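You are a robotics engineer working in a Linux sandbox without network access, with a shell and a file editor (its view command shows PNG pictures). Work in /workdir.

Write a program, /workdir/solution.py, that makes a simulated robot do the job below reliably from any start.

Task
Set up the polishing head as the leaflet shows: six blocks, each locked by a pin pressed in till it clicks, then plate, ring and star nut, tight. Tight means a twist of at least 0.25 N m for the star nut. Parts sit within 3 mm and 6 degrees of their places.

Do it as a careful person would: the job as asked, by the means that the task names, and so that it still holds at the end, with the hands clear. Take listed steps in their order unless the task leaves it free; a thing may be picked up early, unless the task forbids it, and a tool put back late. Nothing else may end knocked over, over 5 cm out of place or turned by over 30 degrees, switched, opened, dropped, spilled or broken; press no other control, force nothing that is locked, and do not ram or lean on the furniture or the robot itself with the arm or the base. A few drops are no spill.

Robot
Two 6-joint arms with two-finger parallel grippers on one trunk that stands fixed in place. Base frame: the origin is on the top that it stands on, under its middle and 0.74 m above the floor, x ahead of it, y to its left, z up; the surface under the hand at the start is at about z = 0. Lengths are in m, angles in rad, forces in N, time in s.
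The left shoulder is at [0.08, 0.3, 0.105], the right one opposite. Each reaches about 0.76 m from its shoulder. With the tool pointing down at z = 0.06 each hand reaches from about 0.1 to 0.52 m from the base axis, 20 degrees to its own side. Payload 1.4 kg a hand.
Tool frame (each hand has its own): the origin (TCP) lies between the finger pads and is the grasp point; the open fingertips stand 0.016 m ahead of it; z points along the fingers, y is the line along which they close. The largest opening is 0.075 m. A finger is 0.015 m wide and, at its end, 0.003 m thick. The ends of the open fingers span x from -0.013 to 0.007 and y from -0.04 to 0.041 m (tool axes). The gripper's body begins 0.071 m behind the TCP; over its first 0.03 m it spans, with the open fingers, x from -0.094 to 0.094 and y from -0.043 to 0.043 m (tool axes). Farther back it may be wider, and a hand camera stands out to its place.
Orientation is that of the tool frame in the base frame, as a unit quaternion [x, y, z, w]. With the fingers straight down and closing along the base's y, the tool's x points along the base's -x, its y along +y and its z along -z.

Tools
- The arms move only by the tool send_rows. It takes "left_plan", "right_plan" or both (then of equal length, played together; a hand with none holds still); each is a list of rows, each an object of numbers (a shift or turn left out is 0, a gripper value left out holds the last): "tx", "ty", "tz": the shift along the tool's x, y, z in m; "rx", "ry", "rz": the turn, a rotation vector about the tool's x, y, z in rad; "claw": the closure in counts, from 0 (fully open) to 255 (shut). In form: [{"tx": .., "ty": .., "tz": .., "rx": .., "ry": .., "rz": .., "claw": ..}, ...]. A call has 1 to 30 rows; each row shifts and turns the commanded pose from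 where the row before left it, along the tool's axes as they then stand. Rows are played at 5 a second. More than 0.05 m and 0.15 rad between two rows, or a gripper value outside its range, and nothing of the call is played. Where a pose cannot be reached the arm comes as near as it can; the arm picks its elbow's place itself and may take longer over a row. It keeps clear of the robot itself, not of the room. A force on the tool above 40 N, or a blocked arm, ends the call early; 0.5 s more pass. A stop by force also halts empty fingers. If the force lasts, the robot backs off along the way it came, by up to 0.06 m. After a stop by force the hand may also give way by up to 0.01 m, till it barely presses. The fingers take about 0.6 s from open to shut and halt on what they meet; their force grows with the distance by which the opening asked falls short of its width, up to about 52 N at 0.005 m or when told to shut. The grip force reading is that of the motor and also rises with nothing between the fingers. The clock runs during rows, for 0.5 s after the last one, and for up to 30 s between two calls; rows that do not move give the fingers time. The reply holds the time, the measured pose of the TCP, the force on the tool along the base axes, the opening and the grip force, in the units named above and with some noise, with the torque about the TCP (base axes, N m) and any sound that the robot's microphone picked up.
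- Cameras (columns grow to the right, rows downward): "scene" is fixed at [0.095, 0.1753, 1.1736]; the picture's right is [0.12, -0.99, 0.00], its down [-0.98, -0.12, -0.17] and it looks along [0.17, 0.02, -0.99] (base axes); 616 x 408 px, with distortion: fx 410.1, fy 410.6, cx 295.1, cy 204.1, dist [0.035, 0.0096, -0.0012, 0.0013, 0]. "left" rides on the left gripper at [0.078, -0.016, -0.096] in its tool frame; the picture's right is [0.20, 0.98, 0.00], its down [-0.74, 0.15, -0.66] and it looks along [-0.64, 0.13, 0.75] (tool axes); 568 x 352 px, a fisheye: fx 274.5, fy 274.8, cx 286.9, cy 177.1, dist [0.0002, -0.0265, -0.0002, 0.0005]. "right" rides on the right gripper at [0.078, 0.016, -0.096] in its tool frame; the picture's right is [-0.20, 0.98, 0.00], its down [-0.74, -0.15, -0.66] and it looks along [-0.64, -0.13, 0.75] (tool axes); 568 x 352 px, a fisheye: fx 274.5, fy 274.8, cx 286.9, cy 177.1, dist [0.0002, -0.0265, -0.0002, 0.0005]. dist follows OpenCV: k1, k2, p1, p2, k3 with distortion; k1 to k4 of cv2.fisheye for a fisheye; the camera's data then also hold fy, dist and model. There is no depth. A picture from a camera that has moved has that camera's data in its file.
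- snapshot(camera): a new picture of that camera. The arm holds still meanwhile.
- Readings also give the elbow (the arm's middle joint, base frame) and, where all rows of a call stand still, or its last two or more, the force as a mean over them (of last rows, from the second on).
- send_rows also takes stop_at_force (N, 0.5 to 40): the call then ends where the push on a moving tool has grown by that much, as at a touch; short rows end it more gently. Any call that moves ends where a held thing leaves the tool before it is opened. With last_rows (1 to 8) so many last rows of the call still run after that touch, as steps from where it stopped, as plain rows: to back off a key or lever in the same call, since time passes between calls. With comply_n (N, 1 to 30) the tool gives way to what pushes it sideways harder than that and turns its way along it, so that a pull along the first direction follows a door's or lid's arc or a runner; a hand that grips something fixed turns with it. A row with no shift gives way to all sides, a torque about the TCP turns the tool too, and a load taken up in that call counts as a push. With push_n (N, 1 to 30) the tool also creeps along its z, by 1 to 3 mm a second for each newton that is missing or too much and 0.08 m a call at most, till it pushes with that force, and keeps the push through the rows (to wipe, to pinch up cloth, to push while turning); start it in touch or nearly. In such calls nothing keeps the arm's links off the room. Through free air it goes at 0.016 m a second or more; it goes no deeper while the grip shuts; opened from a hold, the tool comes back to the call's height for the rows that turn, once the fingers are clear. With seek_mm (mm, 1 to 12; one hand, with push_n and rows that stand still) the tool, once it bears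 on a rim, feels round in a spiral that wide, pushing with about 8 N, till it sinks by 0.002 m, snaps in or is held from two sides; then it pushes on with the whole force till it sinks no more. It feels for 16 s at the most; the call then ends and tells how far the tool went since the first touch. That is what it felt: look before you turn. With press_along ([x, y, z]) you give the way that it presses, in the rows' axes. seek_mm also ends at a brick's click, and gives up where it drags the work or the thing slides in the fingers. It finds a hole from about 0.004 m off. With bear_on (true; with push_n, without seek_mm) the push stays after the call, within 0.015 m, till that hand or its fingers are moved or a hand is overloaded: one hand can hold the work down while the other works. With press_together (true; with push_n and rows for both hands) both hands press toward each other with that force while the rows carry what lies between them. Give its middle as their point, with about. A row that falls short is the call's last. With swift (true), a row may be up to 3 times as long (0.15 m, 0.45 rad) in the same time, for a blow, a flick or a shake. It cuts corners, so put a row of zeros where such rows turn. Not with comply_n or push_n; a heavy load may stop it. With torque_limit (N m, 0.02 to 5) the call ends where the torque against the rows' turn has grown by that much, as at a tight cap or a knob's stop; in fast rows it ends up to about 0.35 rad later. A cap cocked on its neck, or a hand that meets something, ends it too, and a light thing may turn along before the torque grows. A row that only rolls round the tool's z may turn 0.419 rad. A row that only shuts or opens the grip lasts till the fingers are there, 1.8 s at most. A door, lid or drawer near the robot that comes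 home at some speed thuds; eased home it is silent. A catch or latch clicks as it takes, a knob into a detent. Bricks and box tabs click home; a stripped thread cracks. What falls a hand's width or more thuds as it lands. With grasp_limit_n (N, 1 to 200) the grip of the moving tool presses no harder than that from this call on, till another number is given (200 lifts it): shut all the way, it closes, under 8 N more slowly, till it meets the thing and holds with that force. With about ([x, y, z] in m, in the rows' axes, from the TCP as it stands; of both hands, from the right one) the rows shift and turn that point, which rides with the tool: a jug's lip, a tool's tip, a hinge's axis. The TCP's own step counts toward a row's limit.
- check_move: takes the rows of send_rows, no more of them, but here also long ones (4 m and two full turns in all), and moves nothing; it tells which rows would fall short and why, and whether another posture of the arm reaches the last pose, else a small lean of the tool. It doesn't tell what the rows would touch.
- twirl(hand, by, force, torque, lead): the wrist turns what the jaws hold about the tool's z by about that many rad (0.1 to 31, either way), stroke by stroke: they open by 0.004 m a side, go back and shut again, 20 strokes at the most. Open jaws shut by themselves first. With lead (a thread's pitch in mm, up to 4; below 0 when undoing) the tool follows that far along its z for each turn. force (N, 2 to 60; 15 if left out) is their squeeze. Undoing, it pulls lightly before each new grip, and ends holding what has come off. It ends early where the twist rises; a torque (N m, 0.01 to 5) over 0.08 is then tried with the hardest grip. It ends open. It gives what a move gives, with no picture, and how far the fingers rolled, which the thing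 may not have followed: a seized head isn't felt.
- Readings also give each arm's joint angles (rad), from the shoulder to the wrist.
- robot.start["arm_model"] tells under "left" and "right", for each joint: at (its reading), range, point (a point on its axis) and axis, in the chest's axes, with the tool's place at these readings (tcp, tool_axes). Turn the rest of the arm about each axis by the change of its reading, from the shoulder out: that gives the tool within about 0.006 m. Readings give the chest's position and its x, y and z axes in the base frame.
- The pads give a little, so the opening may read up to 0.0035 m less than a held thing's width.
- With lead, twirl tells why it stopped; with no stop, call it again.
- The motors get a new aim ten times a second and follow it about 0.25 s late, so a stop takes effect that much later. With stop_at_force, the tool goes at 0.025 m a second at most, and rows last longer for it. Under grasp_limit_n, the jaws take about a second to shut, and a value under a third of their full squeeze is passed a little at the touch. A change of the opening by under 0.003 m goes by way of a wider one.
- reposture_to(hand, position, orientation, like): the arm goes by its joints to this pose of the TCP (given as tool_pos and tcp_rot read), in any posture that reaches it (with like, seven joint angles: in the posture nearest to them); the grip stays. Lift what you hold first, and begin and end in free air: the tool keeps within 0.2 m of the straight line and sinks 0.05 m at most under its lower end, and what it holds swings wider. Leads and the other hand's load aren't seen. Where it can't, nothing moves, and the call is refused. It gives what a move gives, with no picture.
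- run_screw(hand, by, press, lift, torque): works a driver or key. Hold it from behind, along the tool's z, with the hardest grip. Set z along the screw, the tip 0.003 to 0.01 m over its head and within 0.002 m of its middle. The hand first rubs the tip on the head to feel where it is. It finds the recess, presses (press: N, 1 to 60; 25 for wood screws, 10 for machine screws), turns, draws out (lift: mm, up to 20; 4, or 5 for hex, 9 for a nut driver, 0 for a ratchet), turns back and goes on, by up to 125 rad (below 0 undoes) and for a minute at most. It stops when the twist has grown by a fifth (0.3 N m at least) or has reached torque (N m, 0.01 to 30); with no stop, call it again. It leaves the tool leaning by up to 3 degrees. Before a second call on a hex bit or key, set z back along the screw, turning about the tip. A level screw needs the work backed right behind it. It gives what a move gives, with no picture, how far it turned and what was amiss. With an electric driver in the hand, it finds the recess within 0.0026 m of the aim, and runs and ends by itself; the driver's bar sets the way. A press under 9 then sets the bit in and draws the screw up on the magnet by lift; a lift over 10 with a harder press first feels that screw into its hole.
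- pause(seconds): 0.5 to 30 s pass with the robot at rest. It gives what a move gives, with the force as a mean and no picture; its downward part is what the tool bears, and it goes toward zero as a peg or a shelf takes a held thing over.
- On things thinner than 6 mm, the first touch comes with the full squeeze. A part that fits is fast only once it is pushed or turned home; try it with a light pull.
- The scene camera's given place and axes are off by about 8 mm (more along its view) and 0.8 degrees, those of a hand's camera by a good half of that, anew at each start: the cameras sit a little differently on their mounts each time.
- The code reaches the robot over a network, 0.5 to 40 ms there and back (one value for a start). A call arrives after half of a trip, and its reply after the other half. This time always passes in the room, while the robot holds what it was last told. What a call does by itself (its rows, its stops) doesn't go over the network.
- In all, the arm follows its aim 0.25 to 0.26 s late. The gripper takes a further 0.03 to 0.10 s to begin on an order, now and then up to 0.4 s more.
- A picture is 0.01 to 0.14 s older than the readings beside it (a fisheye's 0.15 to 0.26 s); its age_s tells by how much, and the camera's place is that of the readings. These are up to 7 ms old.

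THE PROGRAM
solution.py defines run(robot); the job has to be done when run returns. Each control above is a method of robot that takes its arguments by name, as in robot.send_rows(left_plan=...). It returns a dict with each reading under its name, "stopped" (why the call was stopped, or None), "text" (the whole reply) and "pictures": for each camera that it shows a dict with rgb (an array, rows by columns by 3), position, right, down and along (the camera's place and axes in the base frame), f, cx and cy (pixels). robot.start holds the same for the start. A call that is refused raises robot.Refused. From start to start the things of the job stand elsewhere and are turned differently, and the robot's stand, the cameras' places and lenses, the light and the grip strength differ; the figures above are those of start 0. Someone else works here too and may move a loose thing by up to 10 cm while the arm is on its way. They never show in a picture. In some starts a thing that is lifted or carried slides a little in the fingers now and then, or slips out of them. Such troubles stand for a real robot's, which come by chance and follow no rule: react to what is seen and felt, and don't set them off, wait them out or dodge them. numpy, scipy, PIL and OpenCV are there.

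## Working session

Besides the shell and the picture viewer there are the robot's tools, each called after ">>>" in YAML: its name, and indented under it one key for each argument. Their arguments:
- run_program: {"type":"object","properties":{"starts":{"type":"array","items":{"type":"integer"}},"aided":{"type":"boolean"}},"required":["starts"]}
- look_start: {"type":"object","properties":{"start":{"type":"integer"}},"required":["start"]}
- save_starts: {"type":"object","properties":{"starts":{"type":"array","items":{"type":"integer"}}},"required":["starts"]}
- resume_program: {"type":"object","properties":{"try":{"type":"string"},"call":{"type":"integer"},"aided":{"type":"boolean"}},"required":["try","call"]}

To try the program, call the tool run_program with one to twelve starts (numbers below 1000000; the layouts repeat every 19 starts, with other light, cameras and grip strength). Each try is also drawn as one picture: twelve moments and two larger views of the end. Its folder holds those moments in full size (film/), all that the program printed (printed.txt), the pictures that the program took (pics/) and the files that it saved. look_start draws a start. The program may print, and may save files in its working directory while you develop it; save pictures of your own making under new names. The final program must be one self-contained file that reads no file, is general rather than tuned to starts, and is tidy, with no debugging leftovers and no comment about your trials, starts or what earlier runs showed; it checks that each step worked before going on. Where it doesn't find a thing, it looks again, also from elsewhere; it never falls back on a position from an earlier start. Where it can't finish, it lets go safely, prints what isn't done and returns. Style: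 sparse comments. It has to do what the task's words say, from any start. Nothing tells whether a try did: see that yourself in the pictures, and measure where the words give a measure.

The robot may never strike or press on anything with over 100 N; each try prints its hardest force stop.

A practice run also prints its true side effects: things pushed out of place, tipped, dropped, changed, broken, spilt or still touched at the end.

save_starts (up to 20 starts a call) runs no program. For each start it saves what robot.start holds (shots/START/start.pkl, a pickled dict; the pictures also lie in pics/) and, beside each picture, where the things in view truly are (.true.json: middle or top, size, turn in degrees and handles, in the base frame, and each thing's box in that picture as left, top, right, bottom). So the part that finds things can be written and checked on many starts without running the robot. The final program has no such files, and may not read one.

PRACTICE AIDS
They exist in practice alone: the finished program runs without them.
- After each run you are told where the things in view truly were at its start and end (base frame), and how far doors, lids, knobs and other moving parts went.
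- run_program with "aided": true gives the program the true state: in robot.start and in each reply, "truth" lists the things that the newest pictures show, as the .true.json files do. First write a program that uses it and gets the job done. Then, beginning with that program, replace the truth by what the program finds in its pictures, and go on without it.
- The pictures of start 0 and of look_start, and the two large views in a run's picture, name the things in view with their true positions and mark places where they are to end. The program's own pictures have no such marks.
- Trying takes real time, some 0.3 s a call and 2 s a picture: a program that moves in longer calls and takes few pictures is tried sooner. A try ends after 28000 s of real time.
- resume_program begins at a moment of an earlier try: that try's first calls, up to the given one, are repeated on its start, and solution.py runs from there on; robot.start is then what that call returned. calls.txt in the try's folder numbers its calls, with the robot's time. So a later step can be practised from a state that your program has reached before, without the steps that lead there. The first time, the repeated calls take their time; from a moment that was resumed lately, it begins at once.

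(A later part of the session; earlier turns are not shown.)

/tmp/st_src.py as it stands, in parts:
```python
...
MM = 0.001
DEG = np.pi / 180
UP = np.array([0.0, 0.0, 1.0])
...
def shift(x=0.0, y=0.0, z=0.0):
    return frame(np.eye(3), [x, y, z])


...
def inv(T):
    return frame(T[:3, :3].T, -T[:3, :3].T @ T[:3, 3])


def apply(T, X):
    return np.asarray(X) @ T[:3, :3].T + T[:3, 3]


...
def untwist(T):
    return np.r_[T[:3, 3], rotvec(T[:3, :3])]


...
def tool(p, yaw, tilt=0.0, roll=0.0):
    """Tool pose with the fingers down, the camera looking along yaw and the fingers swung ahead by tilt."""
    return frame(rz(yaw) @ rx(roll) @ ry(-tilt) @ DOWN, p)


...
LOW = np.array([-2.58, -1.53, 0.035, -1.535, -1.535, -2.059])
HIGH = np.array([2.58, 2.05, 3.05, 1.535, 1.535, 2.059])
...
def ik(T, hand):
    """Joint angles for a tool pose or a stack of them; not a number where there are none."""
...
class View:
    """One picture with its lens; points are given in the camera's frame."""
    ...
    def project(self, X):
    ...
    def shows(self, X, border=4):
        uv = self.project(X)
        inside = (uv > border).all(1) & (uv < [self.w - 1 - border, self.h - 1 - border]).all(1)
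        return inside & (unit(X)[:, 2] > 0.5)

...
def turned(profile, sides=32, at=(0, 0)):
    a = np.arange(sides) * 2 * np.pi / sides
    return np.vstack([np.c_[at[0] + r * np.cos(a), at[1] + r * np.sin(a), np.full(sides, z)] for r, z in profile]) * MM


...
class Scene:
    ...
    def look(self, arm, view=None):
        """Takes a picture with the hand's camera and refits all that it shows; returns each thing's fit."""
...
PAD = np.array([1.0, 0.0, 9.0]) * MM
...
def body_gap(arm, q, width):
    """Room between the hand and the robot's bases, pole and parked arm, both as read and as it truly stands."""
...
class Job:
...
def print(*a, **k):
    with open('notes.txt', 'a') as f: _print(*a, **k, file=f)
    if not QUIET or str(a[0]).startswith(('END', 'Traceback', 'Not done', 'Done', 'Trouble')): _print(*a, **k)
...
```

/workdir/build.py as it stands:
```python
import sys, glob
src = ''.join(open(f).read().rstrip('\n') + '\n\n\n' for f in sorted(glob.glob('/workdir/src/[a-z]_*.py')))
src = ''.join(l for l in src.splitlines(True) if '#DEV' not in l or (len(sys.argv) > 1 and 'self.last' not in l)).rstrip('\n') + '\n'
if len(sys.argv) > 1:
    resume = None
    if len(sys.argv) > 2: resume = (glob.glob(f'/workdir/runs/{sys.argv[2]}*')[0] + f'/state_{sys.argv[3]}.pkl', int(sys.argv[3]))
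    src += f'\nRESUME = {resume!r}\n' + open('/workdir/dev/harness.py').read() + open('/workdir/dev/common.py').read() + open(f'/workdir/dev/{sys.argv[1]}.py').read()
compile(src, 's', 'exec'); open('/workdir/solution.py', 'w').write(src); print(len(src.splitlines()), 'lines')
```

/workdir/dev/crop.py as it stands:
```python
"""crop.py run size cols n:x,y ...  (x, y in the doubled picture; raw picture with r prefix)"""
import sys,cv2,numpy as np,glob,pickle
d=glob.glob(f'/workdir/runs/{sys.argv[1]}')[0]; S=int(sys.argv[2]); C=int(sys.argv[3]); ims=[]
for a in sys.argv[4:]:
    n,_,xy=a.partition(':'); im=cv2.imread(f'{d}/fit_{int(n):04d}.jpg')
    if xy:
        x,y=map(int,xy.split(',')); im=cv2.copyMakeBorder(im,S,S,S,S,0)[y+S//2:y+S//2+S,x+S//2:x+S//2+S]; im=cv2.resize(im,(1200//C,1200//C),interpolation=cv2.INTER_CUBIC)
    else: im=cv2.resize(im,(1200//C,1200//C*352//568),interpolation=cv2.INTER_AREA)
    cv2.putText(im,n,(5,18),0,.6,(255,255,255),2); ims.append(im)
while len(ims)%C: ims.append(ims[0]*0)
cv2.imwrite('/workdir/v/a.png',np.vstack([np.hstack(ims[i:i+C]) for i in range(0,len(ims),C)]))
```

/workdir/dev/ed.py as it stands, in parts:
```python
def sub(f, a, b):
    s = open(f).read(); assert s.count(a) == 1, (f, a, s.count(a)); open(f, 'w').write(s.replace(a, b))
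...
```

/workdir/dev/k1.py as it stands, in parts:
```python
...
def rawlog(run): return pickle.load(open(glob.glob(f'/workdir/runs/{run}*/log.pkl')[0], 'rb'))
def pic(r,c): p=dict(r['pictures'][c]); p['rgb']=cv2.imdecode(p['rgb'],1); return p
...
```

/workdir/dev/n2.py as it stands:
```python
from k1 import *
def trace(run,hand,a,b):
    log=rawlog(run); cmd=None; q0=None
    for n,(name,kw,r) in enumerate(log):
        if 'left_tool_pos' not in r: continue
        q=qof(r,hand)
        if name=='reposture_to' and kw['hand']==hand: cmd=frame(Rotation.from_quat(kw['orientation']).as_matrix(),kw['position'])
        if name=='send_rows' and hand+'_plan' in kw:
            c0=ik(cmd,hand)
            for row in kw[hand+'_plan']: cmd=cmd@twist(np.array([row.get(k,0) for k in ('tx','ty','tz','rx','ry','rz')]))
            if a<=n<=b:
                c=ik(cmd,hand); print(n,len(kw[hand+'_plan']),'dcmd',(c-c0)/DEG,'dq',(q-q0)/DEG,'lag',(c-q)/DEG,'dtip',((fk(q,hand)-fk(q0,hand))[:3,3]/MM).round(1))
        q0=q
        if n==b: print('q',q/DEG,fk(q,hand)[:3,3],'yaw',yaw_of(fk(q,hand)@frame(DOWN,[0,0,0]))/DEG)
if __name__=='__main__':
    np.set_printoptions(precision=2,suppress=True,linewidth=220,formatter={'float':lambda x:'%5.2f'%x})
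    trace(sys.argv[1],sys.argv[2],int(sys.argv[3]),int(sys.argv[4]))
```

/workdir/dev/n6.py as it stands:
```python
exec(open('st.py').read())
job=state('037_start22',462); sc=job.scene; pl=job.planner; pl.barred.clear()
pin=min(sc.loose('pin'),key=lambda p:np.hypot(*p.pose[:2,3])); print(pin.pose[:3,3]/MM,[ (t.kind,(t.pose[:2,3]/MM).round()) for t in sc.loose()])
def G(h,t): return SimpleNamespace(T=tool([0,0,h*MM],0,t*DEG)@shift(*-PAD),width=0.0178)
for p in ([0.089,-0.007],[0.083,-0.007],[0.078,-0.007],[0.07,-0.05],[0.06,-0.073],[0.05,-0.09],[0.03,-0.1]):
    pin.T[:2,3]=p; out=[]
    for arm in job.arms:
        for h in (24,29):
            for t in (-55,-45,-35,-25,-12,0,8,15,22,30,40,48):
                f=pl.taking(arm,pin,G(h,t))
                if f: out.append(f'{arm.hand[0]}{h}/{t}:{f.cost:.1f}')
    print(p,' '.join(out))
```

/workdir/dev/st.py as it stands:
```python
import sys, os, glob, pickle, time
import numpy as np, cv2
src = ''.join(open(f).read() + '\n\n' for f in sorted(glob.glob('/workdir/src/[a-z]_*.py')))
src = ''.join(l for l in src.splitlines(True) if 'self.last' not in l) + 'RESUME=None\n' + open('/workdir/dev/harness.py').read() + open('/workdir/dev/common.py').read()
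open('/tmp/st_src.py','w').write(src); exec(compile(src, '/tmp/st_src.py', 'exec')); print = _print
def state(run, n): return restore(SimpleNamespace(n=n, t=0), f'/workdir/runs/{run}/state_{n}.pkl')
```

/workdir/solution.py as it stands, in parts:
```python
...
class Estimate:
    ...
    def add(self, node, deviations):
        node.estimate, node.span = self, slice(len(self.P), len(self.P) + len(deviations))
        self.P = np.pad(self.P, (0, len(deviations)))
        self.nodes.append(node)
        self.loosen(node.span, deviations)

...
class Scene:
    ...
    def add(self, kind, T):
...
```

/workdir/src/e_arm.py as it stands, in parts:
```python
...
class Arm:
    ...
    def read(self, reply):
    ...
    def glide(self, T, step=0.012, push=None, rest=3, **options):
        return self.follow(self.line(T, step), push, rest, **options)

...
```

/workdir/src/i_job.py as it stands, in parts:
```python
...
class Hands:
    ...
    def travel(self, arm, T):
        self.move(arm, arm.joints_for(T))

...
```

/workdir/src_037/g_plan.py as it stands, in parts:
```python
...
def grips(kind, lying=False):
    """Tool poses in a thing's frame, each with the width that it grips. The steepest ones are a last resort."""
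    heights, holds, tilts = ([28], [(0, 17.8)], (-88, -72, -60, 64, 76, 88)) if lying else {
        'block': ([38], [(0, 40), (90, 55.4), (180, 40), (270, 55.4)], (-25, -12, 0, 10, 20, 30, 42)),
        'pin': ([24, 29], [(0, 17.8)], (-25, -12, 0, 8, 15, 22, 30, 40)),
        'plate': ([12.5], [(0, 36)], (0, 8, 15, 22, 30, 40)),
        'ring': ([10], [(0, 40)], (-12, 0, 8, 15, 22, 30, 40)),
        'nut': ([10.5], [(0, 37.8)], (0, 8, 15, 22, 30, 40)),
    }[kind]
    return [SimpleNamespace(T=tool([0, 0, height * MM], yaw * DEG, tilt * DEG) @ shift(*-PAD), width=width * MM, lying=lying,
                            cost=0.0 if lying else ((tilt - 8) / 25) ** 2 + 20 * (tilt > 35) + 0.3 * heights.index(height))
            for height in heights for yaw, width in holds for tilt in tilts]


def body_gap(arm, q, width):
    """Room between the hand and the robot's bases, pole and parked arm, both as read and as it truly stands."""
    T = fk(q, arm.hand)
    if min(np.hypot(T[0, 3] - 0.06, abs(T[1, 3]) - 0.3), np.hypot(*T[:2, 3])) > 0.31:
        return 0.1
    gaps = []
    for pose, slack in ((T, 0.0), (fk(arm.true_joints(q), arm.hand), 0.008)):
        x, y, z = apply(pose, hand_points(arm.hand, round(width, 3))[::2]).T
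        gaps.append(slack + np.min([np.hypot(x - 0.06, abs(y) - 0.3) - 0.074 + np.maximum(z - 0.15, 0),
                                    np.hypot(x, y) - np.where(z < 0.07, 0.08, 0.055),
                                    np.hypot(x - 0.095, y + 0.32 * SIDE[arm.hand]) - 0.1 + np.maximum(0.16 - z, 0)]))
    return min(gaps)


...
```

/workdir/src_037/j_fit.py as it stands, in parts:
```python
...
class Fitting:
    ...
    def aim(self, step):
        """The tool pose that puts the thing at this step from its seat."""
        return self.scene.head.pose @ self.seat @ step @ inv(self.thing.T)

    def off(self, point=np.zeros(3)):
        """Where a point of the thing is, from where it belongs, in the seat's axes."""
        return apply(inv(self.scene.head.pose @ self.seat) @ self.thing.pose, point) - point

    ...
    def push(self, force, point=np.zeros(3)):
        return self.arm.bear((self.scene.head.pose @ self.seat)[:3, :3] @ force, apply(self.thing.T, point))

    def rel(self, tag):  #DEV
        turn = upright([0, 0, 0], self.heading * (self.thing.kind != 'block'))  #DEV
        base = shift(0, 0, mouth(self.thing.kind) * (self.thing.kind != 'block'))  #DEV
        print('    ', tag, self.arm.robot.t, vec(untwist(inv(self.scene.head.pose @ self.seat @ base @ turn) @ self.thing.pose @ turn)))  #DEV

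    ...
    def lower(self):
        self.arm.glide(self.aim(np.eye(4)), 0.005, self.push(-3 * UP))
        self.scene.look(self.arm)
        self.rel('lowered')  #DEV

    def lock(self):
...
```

```bash
cd /workdir/dev && sed -i "s/'037_start22',462/'037_start22',449/" n6.py && time python3 n6.py
```

```text
[81.88 -6.82  0.37] [('pin', array([82., -7.])), ('plate', array([430., -60.])), ('ring', array([ 417., -174.])), ('nut', array([ 396., -266.])), ('holder', array([284., -87.]))]
[0.089, -0.007] l24/-45:1.1 l29/-45:1.2 r24/-45:0.7 r24/-35:0.5 r24/-25:0.8 r24/40:0.9 r24/48:1.0 r29/-45:0.7 r29/-35:0.5 r29/-25:0.8 r29/40:0.9 r29/48:1.0
[0.083, -0.007] r24/-45:0.7 r24/-35:0.5 r24/40:1.1 r24/48:1.8 r29/-45:0.7 r29/-35:0.5 r29/40:1.1 r29/48:1.8
[0.078, -0.007] 
[0.07, -0.05] r24/-45:0.9 r24/-35:0.8 r24/40:0.9 r24/48:1.2 r29/-45:0.9 r29/-35:0.8 r29/40:0.9 r29/48:1.2
[0.06, -0.073] l24/-45:1.9 l24/-35:1.6 l24/-25:0.5 l24/-12:0.4 l24/0:1.3 l29/-45:1.9 l29/-35:1.7 l29/-25:1.5 l29/-12:0.4 l29/0:1.3 r24/-45:0.7 r24/-35:0.6 r24/30:0.8 r24/40:1.0 r24/48:1.4 r29/-45:0.7 r29/-35:0.6 r29/-25:1.3 r29/30:0.7 r29/40:1.0 r29/48:1.3
[0.05, -0.09] l24/-45:0.9 l24/-35:0.7 l24/-25:0.5 l24/-12:0.4 l24/0:0.3 l24/8:1.3 l24/15:1.4 l24/22:1.5 l24/30:1.5 l24/40:0.9 l24/48:1.2 l29/-45:0.9 l29/-35:0.7 l29/-25:0.5 l29/-12:0.4 l29/0:0.3 l29/8:0.3 l29/15:1.2 l29/22:1.4 l29/30:1.5 l29/40:0.9 l29/48:1.2 r24/-45:0.5 r24/-35:0.4 r24/-25:0.3 r24/-12:0.4 r24/30:0.9 r24/40:1.2 r24/48:1.6 r29/-45:0.6 r29/-35:0.4 r29/-25:0.3 r29/-12:0.3 r29/0:0.5 r29/8:1.6 r29/22:1.5 r29/30:0.8 r29/40:1.1 r29/48:1.5
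[0.03, -0.1] l24/-45:0.9 l24/-35:0.7 l24/-25:0.6 l24/-12:0.4 l24/0:0.3 l24/8:0.3 l24/15:1.4 l24/22:1.5 l24/30:1.6 l24/40:1.9 l24/48:2.1 l29/-45:0.9 l29/-35:0.7 l29/-25:0.6 l29/-12:0.4 l29/0:0.3 l29/8:0.3 l29/15:1.2 l29/22:1.5 l29/30:0.8 l29/40:1.9 l29/48:2.1 r24/-45:0.5 r24/-35:0.6 r24/-25:0.5 r24/-12:0.8 r24/30:1.4 r24/40:1.4 r24/48:1.7 r29/-45:0.5 r29/-35:0.6 r29/-25:0.5 r29/-12:0.5 r29/0:0.8 r29/8:2.1 r29/22:1.9 r29/30:1.2 r29/40:1.3 r29/48:1.7
real	0m16.363s
user	0m16.479s
sys	0m0.084s
```

```bash
cd /workdir && cat > dev/x24.py <<'EOF'
QUIET = False
def main(robot):
    job = Job(robot); arm = job.arms[1]; hs = job.hands
    hs.travel(arm, tool([0.17, -0.03, 0.15], 1.0, 0))
    for tilt, yaws in ((-45, (-20, 0, 20)), (-35, (-20, 0, 20)), (-25, (0,)), (40, (140, 160))):
        for yaw in yaws:
            out = []
            for x in (0.086, 0.080, 0.074, 0.068, 0.062, 0.056):
                T = tool([x, -0.007, 0.024], yaw * DEG, tilt * DEG) @ shift(*-PAD)
                q = ik(T, 'right')
                if np.isnan(q).any() or (q < LOW).any() or (q > HIGH).any(): out.append('lim'); continue
                rows = []; A = arm.aim
                for P in (shift(0.04, 0, 0.09) @ T, T):
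                    rows.append(dict(zip(('tx', 'ty', 'tz', 'rx', 'ry', 'rz'), untwist(inv(A) @ P).round(4).tolist()))); A = P
                txt = robot.check_move(right_plan=rows)['text']
                out.append(f"{body_gap(arm, q, 0.044) / MM:.0f}:" + ('SHORT' + ('b' if 'body' in txt else '') if 'fall short' in txt else 'ok'))
            print(tilt, yaw, out)
EOF
python3 build.py x24
```

```text
1981 lines
```

>>> run_program:
  starts: [22]

```text
start 22: the program ran to its end; ended at 11 s after 60 calls; force stops 0; side effects: none; picture: runs/038_start22/film.png
truly, at the start (base frame, m): polishing head middle [0.34, 0.15, 0.04], turned -90.0 degrees; abrasive block middle [0.164, 0.389, 0.029], turned -59.0 degrees; abrasive block middle [0.263, 0.486, 0.029], turned 68.0 degrees; abrasive block middle [0.243, 0.63, 0.029], turned -43.0 degrees; abrasive block middle [0.458, 0.351, 0.029], turned 18.0 degrees; abrasive block middle [0.341, 0.342, 0.029], turned 2.0 degrees; abrasive block middle [0.44, 0.484, 0.029], turned 117.0 degrees; clamp plate middle [0.434, -0.071, 0.008], turned 96.0 degrees; water ring middle [0.417, -0.184, 0.006], turned -22.0 degrees; lock pin middle [0.089, -0.007, 0.017], turned -39.0 degrees; lock pin middle [0.261, -0.095, 0.021], turned -87.0 degrees; lock pin middle [0.182, -0.03, 0.017], turned -107.0 degrees; lock pin middle [0.312, -0.038, 0.021], turned -87.0 degrees; lock pin middle [0.315, -0.092, 0.021], turned -87.0 degrees; lock pin middle [0.318, -0.146, 0.021], turned -87.0 degrees; star nut middle [0.394, -0.275, 0.008], turned -109.0 degrees
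truly, at the end (base frame, m): polishing head middle [0.34, 0.15, 0.04], turned -90.0 degrees; abrasive block middle [0.164, 0.389, 0.029], turned -59.0 degrees; abrasive block middle [0.263, 0.486, 0.029], turned 68.0 degrees; abrasive block middle [0.243, 0.63, 0.029], turned -43.0 degrees; abrasive block middle [0.458, 0.351, 0.029], turned 18.0 degrees; abrasive block middle [0.341, 0.342, 0.029], turned 2.0 degrees; abrasive block middle [0.44, 0.484, 0.029], turned 117.0 degrees; clamp plate middle [0.434, -0.071, 0.008], turned 96.0 degrees; water ring middle [0.417, -0.184, 0.006], turned -22.0 degrees; lock pin middle [0.089, -0.007, 0.017], turned -39.0 degrees; lock pin middle [0.261, -0.095, 0.021], turned -87.0 degrees; lock pin middle [0.182, -0.03, 0.017], turned -107.0 degrees; lock pin middle [0.312, -0.038, 0.021], turned -87.0 degrees; lock pin middle [0.315, -0.092, 0.021], turned -87.0 degrees; lock pin middle [0.318, -0.146, 0.021], turned -87.0 degrees; star nut middle [0.394, -0.275, 0.008], turned -109.0 degrees
-45 -20 ['-5:SHORT', '-10:ok', '-16:ok', '-21:ok', '-27:ok', '-32:ok']
-45 0 ['-0:SHORT', '-6:SHORT', '-12:SHORT', '-18:SHORT', '-24:SHORT', '-29:SHORT']
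-45 20 ['-9:SHORT', '-15:SHORT', '-20:SHORT', '-26:SHORT', '-32:SHORT', '-38:SHORT']
-35 -20 ['-5:ok', '-10:ok', '-16:ok', '-21:ok', '-26:ok', '-32:ok']
-35 0 ['-0:SHORT', '-6:SHORT', '-12:SHORT', '-18:SHORT', '-23:SHORT', '-29:SHORT']
-35 20 ['-9:SHORT', '-14:SHORT', '-20:SHORT', '-26:SHORT', '-32:SHORT', '-38:SHORT']
-25 0 ['-17:ok', '-23:ok', '-29:ok', '-35:ok', '-40:ok', '-45:ok']
40 140 ['-16:ok', '-22:ok', '-27:SHORTb', '-32:SHORTb', '-38:SHORTb', '-43:SHORTb']
40 160 ['-7:ok', '-13:ok', '-18:ok', '-23:ok', '-29:ok', '-34:SHORTb']
END calls 60 sim 9.9 real 28 waiting 28
```

```bash
cd /workdir && python3 build.py && cd dev && grep -n "look" ../runs/037_start22/notes.txt | awk -F'[][]' '$2>=449 && $2<=492' | cut -c1-120; cat > n7.py <<'EOF'
from k1 import *
log=rawlog('037_start22'); ims=[]
snaps=[n for n,(name,kw,r) in enumerate(log) if name=='snapshot' and 449<n<492]
for n in [0]+snaps[:1]+snaps[-2:]:
    r=log[n][2]; cam='scene' if n==0 else log[n][1]['camera']
    v=View(r['pictures'][cam] if n==0 else pic(r,cam)); s=2
    im=cv2.resize(v.rgb[...,::-1].astype(np.uint8),None,fx=s,fy=s,interpolation=cv2.INTER_CUBIC)
    for rad,z,col in ((0.05,0,(0,255,0)),(0.065,0,(255,255,0)),(0.08,0,(0,255,255))):
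        X=apply(inv(v.given),turned([(rad/MM,z/MM)],60)); ok=v.shows(X,0)
        for u in v.project(X)[ok]: cv2.circle(im,tuple(((u+.5)*s).astype(int).tolist()),1,col,-1)
    if n==0:
        u=(v.project(apply(inv(v.given),np.zeros((1,3))))[0]*s).astype(int); im=cv2.copyMakeBorder(im,200,200,200,200,0)[u[1]+200-110:u[1]+200+110,u[0]+200-177:u[0]+200+177]
    ims.append(cv2.resize(im,(700,434)))
cv2.imwrite('../v/a.png',np.vstack([np.hstack(ims[:2]),np.hstack(ims[2:])]))
EOF
python3 n7.py
```

```text
1861 lines
235:  [449] look left 0.5s he0:0.96/1 bl4:1.00/2 bl5:1.00/1 bl2:1.00/0 pi14:1.00/1 pi10:1.00/0
239:  [456] look right 0.0s 
240:  [462] look right 0.1s pi7:0.97/2
246:  [467] look right 0.4s ho15:0.81/1 pi8:0.91/0! nu12:1.00/1 ri11:1.00/0 bl14:0.90/0 bl6:0.95/1 pl10:0.98/1
249:  [470] look right 0.0s 
250:  [475] look right 0.1s pi16:0.97/2
256:  [480] look right 0.5s ho15:0.87/1 pi3:0.83/0! pi8:1.00/0! nu12:0.97/1 ri11:0.97/0 bl14:0.90/0 bl6:0.95/0 pl10:1.00
259:  [483] look right 0.0s 
260:  [488] look right 0.0s pi16:0.98/1
```

View /workdir/v/a.png

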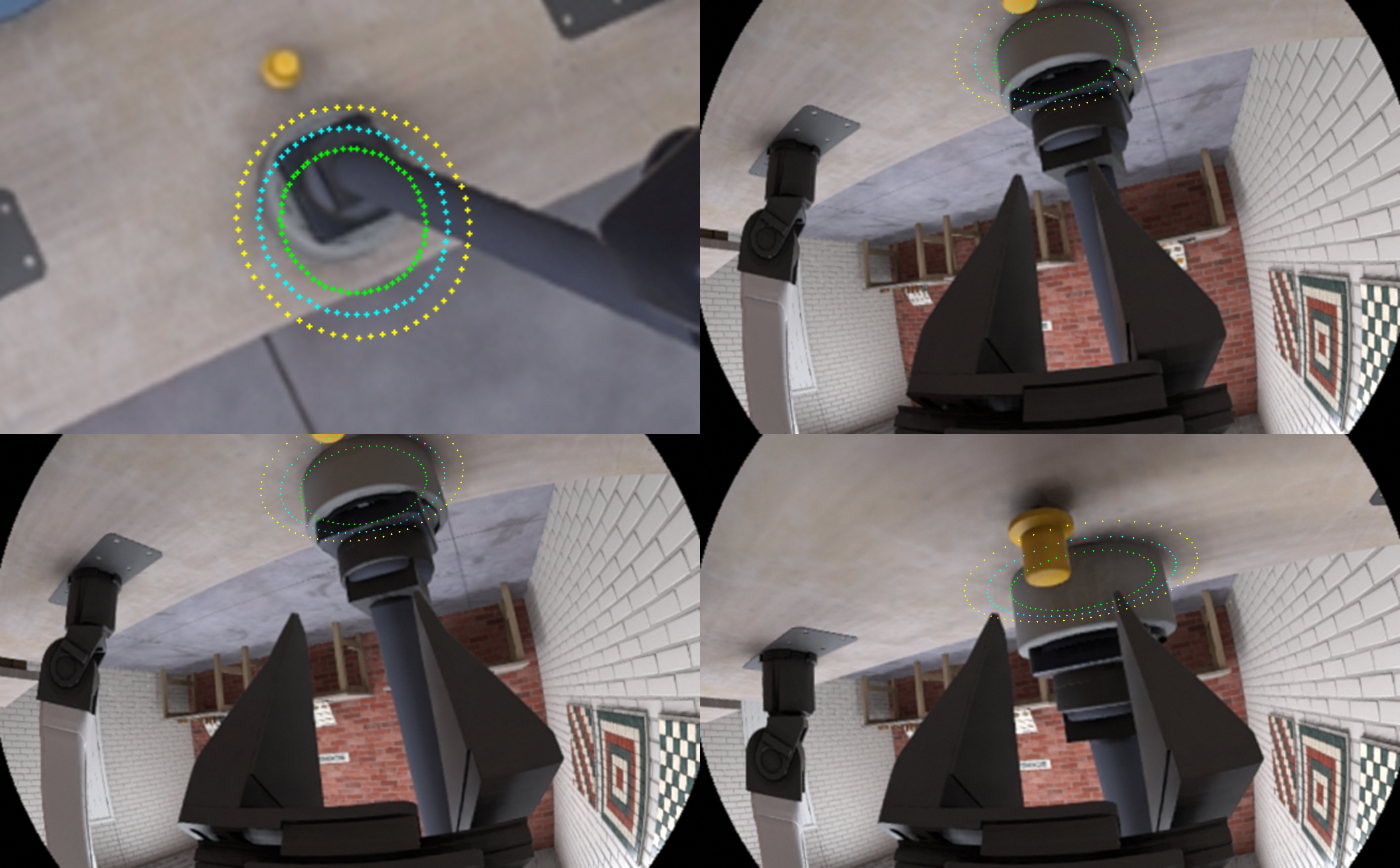

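```bash
cd /workdir && sed -i 's/np.where(z < 0.07, 0.08, 0.055)/np.where(z < 0.07, 0.068, 0.055)/' src/g_plan.py && cd dev && sed -i 's/(-55,-45,-35,-25,-12,0,8,15,22,30,40,48)/(-35,-25,-12,0,8,15,22,30,40)/; s/for h in (24,29)/for h in (24,)/; s/\[0.078,-0.007\],/[0.078,-0.007],[0.072,-0.007],/' n6.py && python3 n6.py; grep -v '\] look' ../runs/037_start19/notes.txt | grep -B32 -A14 "stance barred" | cut -c1-150
```

```text
[81.88 -6.82  0.37] [('pin', array([82., -7.])), ('plate', array([430., -60.])), ('ring', array([ 417., -174.])), ('nut', array([ 396., -266.])), ('holder', array([284., -87.]))]
[0.089, -0.007] l24/-35:0.5 l24/-25:1.9 l24/-12:2.2 l24/40:2.6 r24/-35:0.5 r24/-25:0.8 r24/40:0.7
[0.083, -0.007] l24/-35:1.6 r24/-35:0.5 r24/-25:2.7 r24/40:0.7
[0.078, -0.007] r24/-35:0.7 r24/40:0.8
[0.072, -0.007] r24/40:1.0
[0.07, -0.05] l24/-35:0.6 l24/-25:0.5 l24/-12:0.4 l24/0:1.4 r24/-35:0.6 r24/40:0.9
[0.06, -0.073] l24/-35:0.6 l24/-25:0.5 l24/-12:0.4 l24/0:0.3 r24/-35:0.4 r24/-25:0.3 r24/-12:1.2 r24/30:0.7 r24/40:1.0
[0.05, -0.09] l24/-35:0.7 l24/-25:0.5 l24/-12:0.4 l24/0:0.2 l24/8:0.2 l24/15:0.3 l24/22:0.4 l24/30:0.5 l24/40:0.6 r24/-35:0.4 r24/-25:0.3 r24/-12:0.2 r24/0:0.2 r24/8:0.2 r24/15:0.4 r24/22:0.6 r24/30:0.9 r24/40:1.2
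[0.03, -0.1] l24/-35:0.7 l24/-25:0.6 l24/-12:0.4 l24/0:0.2 l24/8:0.2 l24/15:0.2 l24/22:0.4 l24/30:0.5 l24/40:0.7 r24/-35:0.4 r24/-25:0.3 r24/-12:0.4 r24/0:0.6 r24/8:0.3 r24/15:0.5 r24/22:0.7 r24/30:1.0 r24/40:1.2
     slid 798.0 [ 0.2  0.5 -6.6  0.3 -8.1 -0. ]
     upright 800.1 [ -0.2   0.5 -14.5   0.3   0.8  -0.1]
     seen 800.1 [ -1.1  -0.2 -15.    0.1   0.7  -0.1]
     lowered 802.8 [ -1.    0.  -26.9  -0.4  -0.7   0.1]
     hover 810.9 [-1.   0.2 26.5  0.1  0.8  0.1]
     seen 813.6 [ 0.5  1.5 19.7  0.2 -8.1  0.2]
     settled 818.1 [ 1.4  0.3 20.1  0.2 -8.6  0.1]
     down 821.6 [-1.7  0.4 -0.6  0.5 -8.6  0. ]
     slid 822.7 [  0.5   2.  -10.4   0.4  -7.9   0.2]
     upright 824.9 [ -0.4   0.3 -15.    0.1   0.8   0.1]
     seen 824.9 [ -0.9  -0.6 -15.4  -0.1   0.7   0.1]
   two orders [np.int64(229), np.int64(247)]
     lowered 827.7 [ -0.1   0.1 -26.4  -0.4  -0.9   0.3]
   two orders [346, 351]
     hover 837.2 [-1.7  0.7 26.5  0.1  0.6 -0. ]
     seen 840.1 [ 1.1  2.6 20.5  0.1 -8.2  0.2]
     settled 844.7 [ 0.9  2.6 20.1  0.3 -8.3  0.2]
     down 848.1 [-2.1  0.8 -0.5  0.1 -8.5 -0.3]
     slid 849.3 [ 0.8  2.2 -7.9  0.1 -8.2 -0.1]
     upright 851.5 [ -0.4   0.5 -14.5   0.2   0.7  -0.1]
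     seen 851.5 [ -0.6  -0.3 -15.1   0.1   0.6  -0. ]
   two orders [np.int64(232), 268]
     lowered 854.5 [ -1.1  -0.2 -28.8  -0.4  -0.7  -0.1]
   two orders [357, 350]
     hover 863.2 [-1.  -0.1 26.6 -0.   0.5 -0.1]
     seen 866.2 [ 0.9 -0.1 20.5  0.2 -8.3  0.2]
     settled 870.9 [ 0.6 -1.  20.   0.2 -8.3  0. ]
     down 874.3 [-2.  -1.1  0.7  0.7 -8.5  0.2]
     slid 875.5 [ 0.9  0.2 -8.9  0.4 -8.2  0.2]
     upright 877.6 [ -0.4  -0.3 -14.4   0.2   1.   -0. ]
     seen 877.6 [ -0.9  -0.2 -14.6   0.2   1.    0. ]
     lowered 880.4 [ -0.9  -0.  -30.1  -0.4  -0.7   0.1]
Trouble: stance barred
     hover 888.6 [-0.9  0.8 28.7 -0.2  0.4  0.1]
     seen 891.4 [ 0.6  1.3 19.6  0.4 -8.   0.1]
     settled 895.8 [ 0.5  0.5 19.3  0.2 -8.  -0.2]
     down 899.2 [-2.8 -0.2  3.3 -0.3 -8.4  0.1]
     down 900.8 [  0.4   1.  -10.1   0.1  -7.6   0.3]
     slid 902.5 [  0.7  -0.1 -11.4   0.2  -7.6   0.1]
     upright 904.7 [ -0.2   0.8 -14.9   0.2   0.7   0.3]
     seen 904.7 [ -0.4  -0.1 -15.6   0.2   0.4   0.3]
   two orders [np.int64(218), np.int64(201)]
     lowered 907.6 [ -1.4   0.3 -36.6  -0.2   0.3   0.2]
   seated plate [-1.2 -0.5  1.5  0.1 -0.2  0.3] (True, 83)
CHECKPOINT 619  t=912.9
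MOVE ring 619 912.9 [ 0.47 -0.25 -0.  ] right 0 tilt 30 0.04
   grip miss [ 4.1  0.7  1.9  0.3 -0.7  0.3] gap 12.0
```

```bash
cd /workdir && grep -A22 "MOVE plate" runs/037_start19/notes.txt | cut -c1-140; for s in 19 59 23 31 36 22 24 26 27 28 29 30; do echo -n "$s: "; awk '/MOVE plate/{f=1; printf "%s %s | ", $(NF-4), $(NF-1)} /MOVE ring/{f=0} f&&/lowered/{sub(/.*\[/,"["); printf "%s ", $0}' runs/037_start$s/notes.txt; echo; done
```

```text
MOVE plate 491 748.2 [ 0.44 -0.14 -0.  ] right 0 tilt 30 0.036000000000000004
  [498] look right 0.5s pl9:0.98/1 nu11:0.93/1 pi7:0.97/1 ri10:0.82/0 bl3:0.86/0 bl5:0.77/0! bl15:0.85/0 pi13:1.00/0 bl4:0.90/1
  [504] look right 0.3s pl9:0.94/2 ri10:0.96/1 pi13:0.70/1 bl15:0.80/0
   grip miss [ 0.1  0.2  0.6 -0.1  0.   0. ] gap 12.0
   width 0.0353
   two orders [373, 371]
  [511] look right 1.1s he0:0.62/1 pl9:0.96/0 bl3:1.00/2 bl1:0.88/1 bl15:0.77/1 pi8:1.00/0 pi13:1.00/0 bl2:0.00/0! bl4:0.00/0!
  [516] look right 0.5s he0:0.77/1 pl9:0.86/0 bl5:1.00/0 bl3:0.98/1 bl1:0.83/1 bl15:0.57/0! pi8:0.95/0 pi13:0.95/0 bl2:1.00/0
     hover 786.0 [-0.2  1.  26.6  0.   0.4 -0.2]
  [518] look right 0.4s bl5:1.00/1 bl3:0.94/2 pl9:0.81/0 bl1:0.87/1 bl15:0.61/0 pi8:0.95/0 pi13:1.00/0
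     seen 788.7 [ 0.3  0.2 18.9  0.2 -7.9 -0.1]
     settled 793.1 [ 1.9  0.8 20.   0.3 -8.5  0. ]
     down 796.8 [ 0.3  0.4 -3.5  0.2 -8.2  0.1]
     slid 798.0 [ 0.2  0.5 -6.6  0.3 -8.1 -0. ]
     upright 800.1 [ -0.2   0.5 -14.5   0.3   0.8  -0.1]
  [527] look right 0.4s bl5:0.81/1 bl3:0.82/2 pl9:0.74/1 bl1:0.72/1 bl15:0.51/0! pi8:1.00/1 pi13:0.92/0! bl2:0.76/0 bl4:0.55/0!
     seen 800.1 [ -1.1  -0.2 -15.    0.1   0.7  -0.1]
  [529] look right 0.6s bl5:0.65/1 bl3:0.85/2 pl9:0.62/0 bl1:0.78/1 bl15:0.67/0 bl2:0.56/0! bl4:0.59/0!
     lowered 802.8 [ -1.    0.  -26.9  -0.4  -0.7   0.1]
  [532] look right 0.5s he0:0.73/0 pl9:0.94/1 bl3:1.00/1 bl1:0.86/0 bl15:0.76/1 pi8:0.93/0 pi13:0.94/0 bl2:0.46/0! bl4:0.50/0!
  [537] look right 0.5s he0:0.83/1 pl9:0.87/0 bl5:1.00/0 bl3:0.98/1 bl1:0.84/1 bl15:0.61/0 pi8:1.00/0 pi13:0.95/0 bl2:1.00/0
     hover 810.9 [-1.   0.2 26.5  0.1  0.8  0.1]
  [539] look right 0.5s he0:0.59/1! bl5:1.00/1 bl3:0.98/1 pl9:0.83/0 bl1:0.83/1 bl15:0.56/0! pi8:0.87/0 pi13:1.00/1
19: right 30 | [ -1.    0.  -26.9  -0.4  -0.7   0.1] [ -0.1   0.1 -26.4  -0.4  -0.9   0.3] [ -1.1  -0.2 -28.8  -0.4  -0.7  -0.1] [ -0.9  -0.  -30.1  -0.4  -0.7   0.1] [ -1.4   0.3 -36.6  -0.2   0.3   0.2] 
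59: right 15 | [  0.4   0.1 -35.6   0.1   1.    0.1] 
23: left 30 | [  1.   -0.5 -36.5  -0.   -0.    0.4] 
31: right 30 | [ -1.5  -0.3 -36.    0.    0.5  -0. ] 
36: right 22 | [ -1.1  -0.2 -31.9   0.1  -0.5   0.2] [ -1.1   0.2 -35.4  -0.1  -0.6  -0. ] 
22: left 22 | [  1.5   0.3 -36.3   0.   -0.    0.2] 
24: left 30 | [  1.1  -0.6 -36.6  -0.2  -0.1   0.6] 
26: right 22 | [  1.1   0.5 -35.9   0.3   1.   -0.4] 
27: right 22 | right 22 | right 22 | [  0.5  -0.9 -35.    0.    0.4  -0.1] 
28: right 22 | [ -1.2   0.6 -36.2   0.1  -0.2   0. ] 
29: right 15 | [ -0.4  -0.1 -35.7   0.2   0.8  -0. ] 
30: right 22 | [  0.   -0.6 -36.1   0.2   0.7   0.1] 
```

```bash
cd /workdir/dev && python3 n2.py 037_start19 right 526 533 | cut -c1-200; python3 n2.py 037_start19 right 544 548 | cut -c1-200;  python3 crop.py 037_start19 500 2 529 548 && cat > n8.py <<'EOF'
exec(open('st.py').read())
import re
txt=open('../runs/037_start19/notes.txt').read()
print(re.findall(r'CHECKPOINT (\d+)',txt))
EOF
python3 n8.py; cat replay.py | head -40
```

```text
526 8 dcmd [ 1.05 12.21 -19.61 21.35 -2.62  1.95] dq [ 0.97  9.57 -17.07 16.56 -2.41  0.80] lag [ 0.23  0.43 -2.10  1.52 -0.57  0.60] dtip [-0.20  2.00 -8.10]
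528 8 dcmd [ 0.12 -2.72  9.21 -8.95  1.07  0.05] dq [ 0.11 -1.89  6.30 -5.96  0.11  0.17] lag [ 0.23 -0.39  0.81 -1.48  0.39  0.48] dtip [-1.20  0.40 -11.70]
531 15 dcmd [-0.83  8.07 -36.19 27.55  0.58 -1.31] dq [-0.52  7.62 -34.03 27.16  0.23 -0.17] lag [-0.09  0.06 -1.35 -1.08  0.74 -0.66] dtip [ 3.00 -2.60 88.40]
544 2 dcmd [-0.95 -0.85  3.39 -2.47  1.31  1.51] dq [-0.40 -0.52  3.09 -2.46  0.11  0.29] lag [-0.35 -3.02  0.06 -3.27  0.88  0.74] dtip [ 1.40 -4.10 -10.40]
545 5 dcmd [ 0.08  4.58 -0.03  0.36 -0.00 -0.21] dq [-0.11  0.52  0.40 -0.74  0.46  0.11] lag [-0.15  1.05 -0.38 -2.16  0.42  0.42] dtip [ 0.50  1.10 -5.40]
546 3 dcmd [ 1.06  0.32 -1.30 -1.29 -1.32 -0.29] dq [ 0.63  1.20 -0.11 -0.57 -0.46  0.00] lag [ 0.28  0.17 -1.56 -2.88 -0.44  0.12] dtip [-2.30  4.50 -8.70]
547 8 dcmd [ 0.77  9.41 -17.83 21.26 -2.71  1.05] dq [ 0.86  9.11 -17.07 16.67 -2.64  0.80] lag [ 0.19  0.46 -2.32  1.70 -0.52  0.37] dtip [ 0.90  0.60 -4.40]
['2', '63', '92', '121', '156', '190', '227', '261', '296', '335', '377', '413', '453', '491', '619', '658', '682', '718', '850']
"""replay.py run checkpoint upto [first call of the log]: runs the present code on the logged replies"""
import sys, os, glob, pickle, subprocess
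import numpy as np, cv2
run, cp, upto = sys.argv[1], int(sys.argv[2]), int(sys.argv[3]); first = int(sys.argv[4]) if len(sys.argv) > 4 else 0
d = glob.glob(f'/workdir/runs/{run}')[0]
src = ''.join(open(f).read() + '\n\n' for f in sorted(glob.glob('/workdir/src/[a-z]_*.py')))
src = ''.join(l for l in src.splitlines(True) if 'self.last' not in l) + 'RESUME=None\n' + open('/workdir/dev/harness.py').read().replace("def checkpoint(", "def checkpoint(*a): pass\ndef checkpoint_(") + open('/workdir/dev/common.py').read()
os.makedirs('/tmp/replay', exist_ok=True); os.chdir('/tmp/replay'); exec(compile(src, 'solution', 'exec'))
L = pickle.load(open(d + '/log.pkl', 'rb'))
class Stop(BaseException): pass
class Fake:
    class Refused(Exception): pass
    start = L[0][2]; k = cp - first
    def __getattr__(s, name):
        def f(**kw):
            s.k += 1
            if s.k + first > upto: raise Stop()
            n, _, r = L[s.k]
            if n != name:
                _print('diverged at', s.k + first, n, name)
                j = next((j for j in range(s.k, s.k + 3) if L[j][0] == name), None)
                if j is None: s.k -= 1; j = next(j for j in range(s.k, 0, -1) if L[j][0] == name)
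                else: s.k = j
                r = L[j][2]
            if 'refused' in r: raise s.Refused(r['refused'])
            return {**r, 'pictures': {c: {**p, 'rgb': cv2.imdecode(p['rgb'], -1)} for c, p in r['pictures'].items()}}
        return f
robot = Logged(Fake(), cp)
try: job = restore(robot, f'{d}/state_{cp}.pkl') if cp else Job(robot); job.run()
except Stop: pass
```

View /workdir/runs/037_start19/fit_0529.jpg

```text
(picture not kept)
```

```bash
cd /workdir && python3 - <<'EOF'
exec(open('dev/ed.py').read())
sub('src/j_fit.py', """        self.arm.glide(self.aim(np.eye(4)), 0.005, self.push(-3 * UP))
        self.scene.look(self.arm)
        self.rel('lowered')  #DEV
""", """        for force in (3,) if self.thing.kind == 'pin' else (3, 6, 9):
            self.arm.glide(self.aim(np.eye(4)), 0.005, self.push(-force * UP))
            self.scene.look(self.arm)
            self.rel('lowered')  #DEV
            if self.off()[2] < 3.5 * MM:
                break
""")
sub('src/g_plan.py', "'pin': ([24, 29], [(0, 17.8)], (-25, -12,", "'pin': ([24, 29], [(0, 17.8)], (-36, -25, -12,")
sub('src/g_plan.py', "20 * (tilt > 35)", "20 * (abs(tilt) > 35)")
EOF
python3 - <<'EOF'
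import re,glob
for f in sorted(glob.glob('/workdir/runs/037_*/notes.txt')):
    t=open(f).read(); out=[]
    for m in re.split(r'\nMOVE ',t)[1:]:
        kind=m.split()[0]; head=m.split('\n')[0]
        n=len(re.findall(r'\n +(?:hover|flat|turned) ',m)) if kind!='block' else len(re.findall(r'\n +down ',m))
        out.append(kind[0:2]+('R' if ' None ' in head else str(n)))
    print(f.split('/')[-2],' '.join(out), re.findall(r'twist of ([\d.]+)',t), 'snaps',t.count('heard: snap'), set(re.findall(r'heard: (\w+)',t)))
EOF
```

```text
037_start19 bl1 bl1 bl1 bl1 bl1 bl1 pi1 pi1 pi1 pi1 pi1 pi1 pl5 ri1 nuR nu1 ['0.67'] snaps 6 {'snap'}
037_start22 bl1 bl1 bl1 bl1 bl1 bl1 pi1 pi1 pi1 pi1 pi1 piR piR piR pi1 pl1 ri1 nuR nu1 ['0.61'] snaps 6 {'snap'}
037_start23 bl1 bl1 bl1 bl1 bl1 bl1 pi1 pi1 pi1 pi1 pi1 pi1 pl1 riR ri1 nuR nu1 ['0.65'] snaps 6 {'snap'}
037_start24 bl1 bl0 bl1 bl1 bl1 bl1 bl1 pi1 pi0 pi0 pi1 pi1 pi3 pi1 pi1 pl1 ri2 nuR nu1 ['0.64'] snaps 6 {'snap'}
037_start26 bl1 bl1 bl3 bl1 bl1 bl1 pi2 pi1 pi1 pi1 pi1 pi1 pl1 ri1 nu1 ['0.64'] snaps 6 {'snap'}
037_start27 bl1 bl0 bl1 bl1 bl1 bl1 bl0 bl1 pi1 pi4 pi4 pi1 pi1 pi1 pi1 pi2 pl1 pl2 pl1 ri1 nu1 ['0.65'] snaps 6 {'snap'}
037_start28 bl1 bl1 bl1 bl1 bl1 bl1 pi1 pi1 pi1 pi1 pi1 pi1 pl1 ri1 nu1 ['0.62'] snaps 6 {'snap'}
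037_start29 bl1 bl1 bl1 bl1 bl1 bl1 pi1 pi1 pi1 pi1 pi1 pi1 pl1 ri1 nu1 ['0.58'] snaps 6 {'snap'}
037_start30 bl1 bl1 bl1 bl0 bl1 bl1 bl1 pi1 pi1 pi1 pi1 pi1 pi1 pl1 ri0 ri1 nu1 ['0.61'] snaps 6 {'snap'}
037_start31 bl1 bl1 bl1 bl1 bl2 bl0 bl1 pi1 pi1 pi1 pi1 pi1 pi1 pl1 ri1 nuR nu1 ['0.63'] snaps 6 {'snap'}
037_start36 bl1 bl0 bl1 bl1 bl1 bl1 bl1 pi1 pi1 pi1 pi1 pi1 pi1 pl2 ri1 nu1 ['0.68'] snaps 6 {'snap'}
037_start59 bl1 bl1 bl1 bl2 bl0 bl1 bl1 pi1 pi1 pi1 pi1 piR pi1 pi1 pl1 ri1 nu1 ['0.59'] snaps 6 {'snap'}
```

```bash
cd /workdir && python3 build.py && awk 'length>125{print FILENAME":"FNR": "length}' src/*.py | while IFS=: read f n l; do line=$(sed -n ${n}p $f); case "$line" in *"#DEV"*) ;; *) echo "$f:$n:$l: $line";; esac; done; python3 - <<'EOF'
import ast,re,collections
src=open('/workdir/solution.py').read(); tree=ast.parse(src)
words=collections.Counter(re.findall(r'[A-Za-z_]\w*',src))
names=set()
for n in ast.walk(tree):
    if isinstance(n,(ast.FunctionDef,ast.ClassDef)): names.add(n.name)
    if isinstance(n,ast.Name) and isinstance(n.ctx,ast.Store): names.add(n.id)
    if isinstance(n,ast.Attribute) and isinstance(n.ctx,ast.Store): names.add(n.attr)
    if isinstance(n,ast.arg): names.add(n.arg)
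    if isinstance(n,ast.keyword) and n.arg: names.add(n.arg)
print('once:',[n for n in names if words[n]<2])
loads={n.attr for n in ast.walk(tree) if isinstance(n,ast.Attribute) and isinstance(n.ctx,ast.Load)}
print('attrs never read:',{n.attr for n in ast.walk(tree) if isinstance(n,ast.Attribute) and isinstance(n.ctx,ast.Store)}-loads)
print('ns fields never read:',{k.arg for n in ast.walk(tree) if isinstance(n,ast.Call) and getattr(n.func,'id','')=='SimpleNamespace' for k in n.keywords}-loads)
for f in ast.walk(tree):
    if isinstance(f,ast.FunctionDef):
        st={n.id for n in ast.walk(f) if isinstance(n,ast.Name) and isinstance(n.ctx,ast.Store)}|{a.arg for a in f.args.args}
        ld={n.id for n in ast.walk(f) if isinstance(n,ast.Name) and isinstance(n.ctx,ast.Load)}
        if st-ld-{'_','self'}: print(f.name,st-ld-{'_','self'})
EOF
```

```text
1864 lines
src/c_shapes.py:32: 129:             rail = [[x, side * y + w, z] for x, y in ((52.17, 21.18), (117.88, 27.23)) for w in (-1.78, 1.78) for z in (0, 8.76)]
src/c_shapes.py:38: 127:     lobes = [Piece(turned([(5.9, 0), (5.9, 15.2), (5.2, 15.9)], 20, 15 * rz(k * np.pi / 3)[:2, 0]), 'black') for k in range(6)]
src/c_shapes.py:44: 130:     'block': [Piece(wedge(-38, 17.78, 38, 24.67, 0, 10.24), 'black'), Piece(wedge(-27.7, 18.1, 27.7, 21.1, 10.24, 57.25), 'red')],
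src/c_shapes.py:54: 135: FINGER = [(13.4, -3.5, -0.65, 1.95), (6.5, -12.1, -0.25, 3.3), (-3.8, -22.2, 0.35, 4.3), (-41, -55.4, 2.5, 19.75), (-71, -94, 2.5, 32)]
src/e_arm.py:49: 127:         self.estimate.loosen(slice(self.span.stop - 6, self.span.stop), np.full(6, LOCAL_ERROR * np.sqrt(1 - keep ** 2)), keep)
src/e_arm.py:142: 133:             self.call('reposture_to', hand=self.hand, position=T[:3, 3].tolist(), like=list(self.reply[self.hand + '_joint angles']),
src/e_arm.py:208: 128:                 step[free] = np.linalg.solve(A[:, free].T @ A[:, free] + np.eye(len(free)) / (1.5 * DEG) ** 2, A[:, free].T @ b)
src/f_scene.py:53: 129:         return [thing for thing in self.things if thing.parent is None and thing is not self.head and kind in (None, thing.kind)]
src/f_scene.py:114: 130:         """Fits the head first. If the parts on it disagree, doubts the arm, fits them first and keeps what matches more edges."""
src/f_scene.py:135: 127:         if arm.width > 0.05 and not arm.held and np.trace(self.estimate.P[arm.camera.span, arm.camera.span][:3, :3]) > MM ** 2:
src/g_plan.py:36: 130:     return shift(0, 0, mouth(kind)) @ turn @ frame(ry(lean * LEAN[kind] * DEG), np.array([ahead, aside, height]) * MM) @ inv(turn)
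src/g_plan.py:63: 128:                             cost=0.0 if lying else ((tilt - 8) / 25) ** 2 + 20 * (abs(tilt) > 35) + 0.3 * heights.index(height))
src/g_plan.py:120: 129:         if way and self.scene.clearance(np.vstack([apply(P, moving) for P in way[1:]]), [thing, self.scene.head], MM) > 0.5 * MM:
src/g_plan.py:134: 132:                 costs = np.max([costs] + [strain(arm, poses @ screwed(share * STROKE) @ hold) for share in (0.25, 0.5, 0.75, 1)], 0)
src/g_plan.py:142: 129:             if any(arm is other and np.linalg.norm(untwist(inv(T) @ P) / spread(15, 15, 6, 12)) < 1 for other, P in self.barred):
src/g_plan.py:171: 128:         return self.stance(arm, thing, self.scene.head.pose @ places(thing.kind)[place], hold, width + 0.007, True, near, rough)
src/g_plan.py:205: 133:             i, j = min(pairs, key=lambda pair: (not things[pair[0]].fallen, relayed[pair] < direct[pair].min(), -fit[pair[1]].min()))
src/g_plan.py:208: 135:                 take[i, givers], fit[j, takers] = [cost(True, i, k, False) for k in givers], [cost(False, j, k, False) for k in takers]
src/g_plan.py:224: 158:             room = min(np.hypot(x, y) - 0.09, np.hypot(x - 0.06, abs(y) - 0.3) - 0.13, np.hypot(*self.scene.head.pose[:2, 3] - [x, y]) - DISC_RADIUS) - radius
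src/g_plan.py:237: 140:                 return [0.0, np.pi][:1 + (thing.kind == 'pin')] if oblong else np.arctan2(outward[1], outward[0]) + np.array([0, -1.4, 1.4])
src/g_plan.py:238: 139:             return min(strain(arm, np.array([at @ upright([0, 0, 0], turn) @ grip.T for turn in turns(arm)])).min() for arm, grip in hands)
src/g_plan.py:244: 132:                 spots.append((cost + sum(((r - 0.33) / 0.12) ** 2 for r in reach) + np.linalg.norm(p - thing.pose[:3, 3]), cost, p))
src/g_plan.py:254: 132:             give, take = ([(found.cost, arm, grip) for arm, grip in hands for found in [self.taking(arm, thing, grip, at)] if found]
src/i_job.py:72: 141:             return max(0.0, abs(np.arctan2(y, z)) - 24 * DEG) * 30 + 20 * apart(T, way[-1]) + (0 if reachable(arm, T, arm.width) else np.inf)
src/k_run.py:4: 129: VIEWPOINTS = np.array([[-45, -2, 92, 80, 25, -90], [0, -2, 92, 80, 25, -90], [0, -2, 92, 80, -25, 90], [35, -2, 92, 80, -25, 90],
src/k_run.py:5: 136:                        [-60, -10, 100, 82, 0, 0], [-20, -10, 100, 82, 0, 0], [20, -10, 100, 82, 0, 0], [50, -14, 105, 82, 0, 30]]) * DEG
src/k_run.py:34: 128:         views = [(arm, mirrored(q, arm.hand)) for group in (VIEWPOINTS[:4], VIEWPOINTS[4:]) for arm in self.arms for q in group]
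src/k_run.py:87: 126:         """Checks from above that a thing sits in its place. A pin's click and the pull on the nut have shown that already."""
src/k_run.py:96: 153:         if thing.place is None and fit and (fit.gone or np.linalg.norm(off[:3, 3]) > (3 if thing.kind == 'block' else 5) * MM or lean_of(off) > 4 * DEG):
src/k_run.py:126: 134:                 hold = min(TURNS.get(thing.kind, ANY_TURN) @ inv(thing.T), key=lambda T: np.linalg.norm(untwist(inv(T) @ arm.grip.T)))
src/k_run.py:157: 141:         for kind, name in (('block', 'blocks'), ('pin', 'lock pins'), ('plate', 'clamp plate'), ('ring', 'water ring'), ('nut', 'star nut')):
once: ['returnPoints', 'endpoint', 'torque_limit', 'keepdims', 'default', 'borderType', 'like', 'orientation', 'borderMode']
attrs never read: {'force'}
ns fields never read: {'samples', 'shown', 'found', 'r'}
outlook {'x'}
cost {'x'}
```

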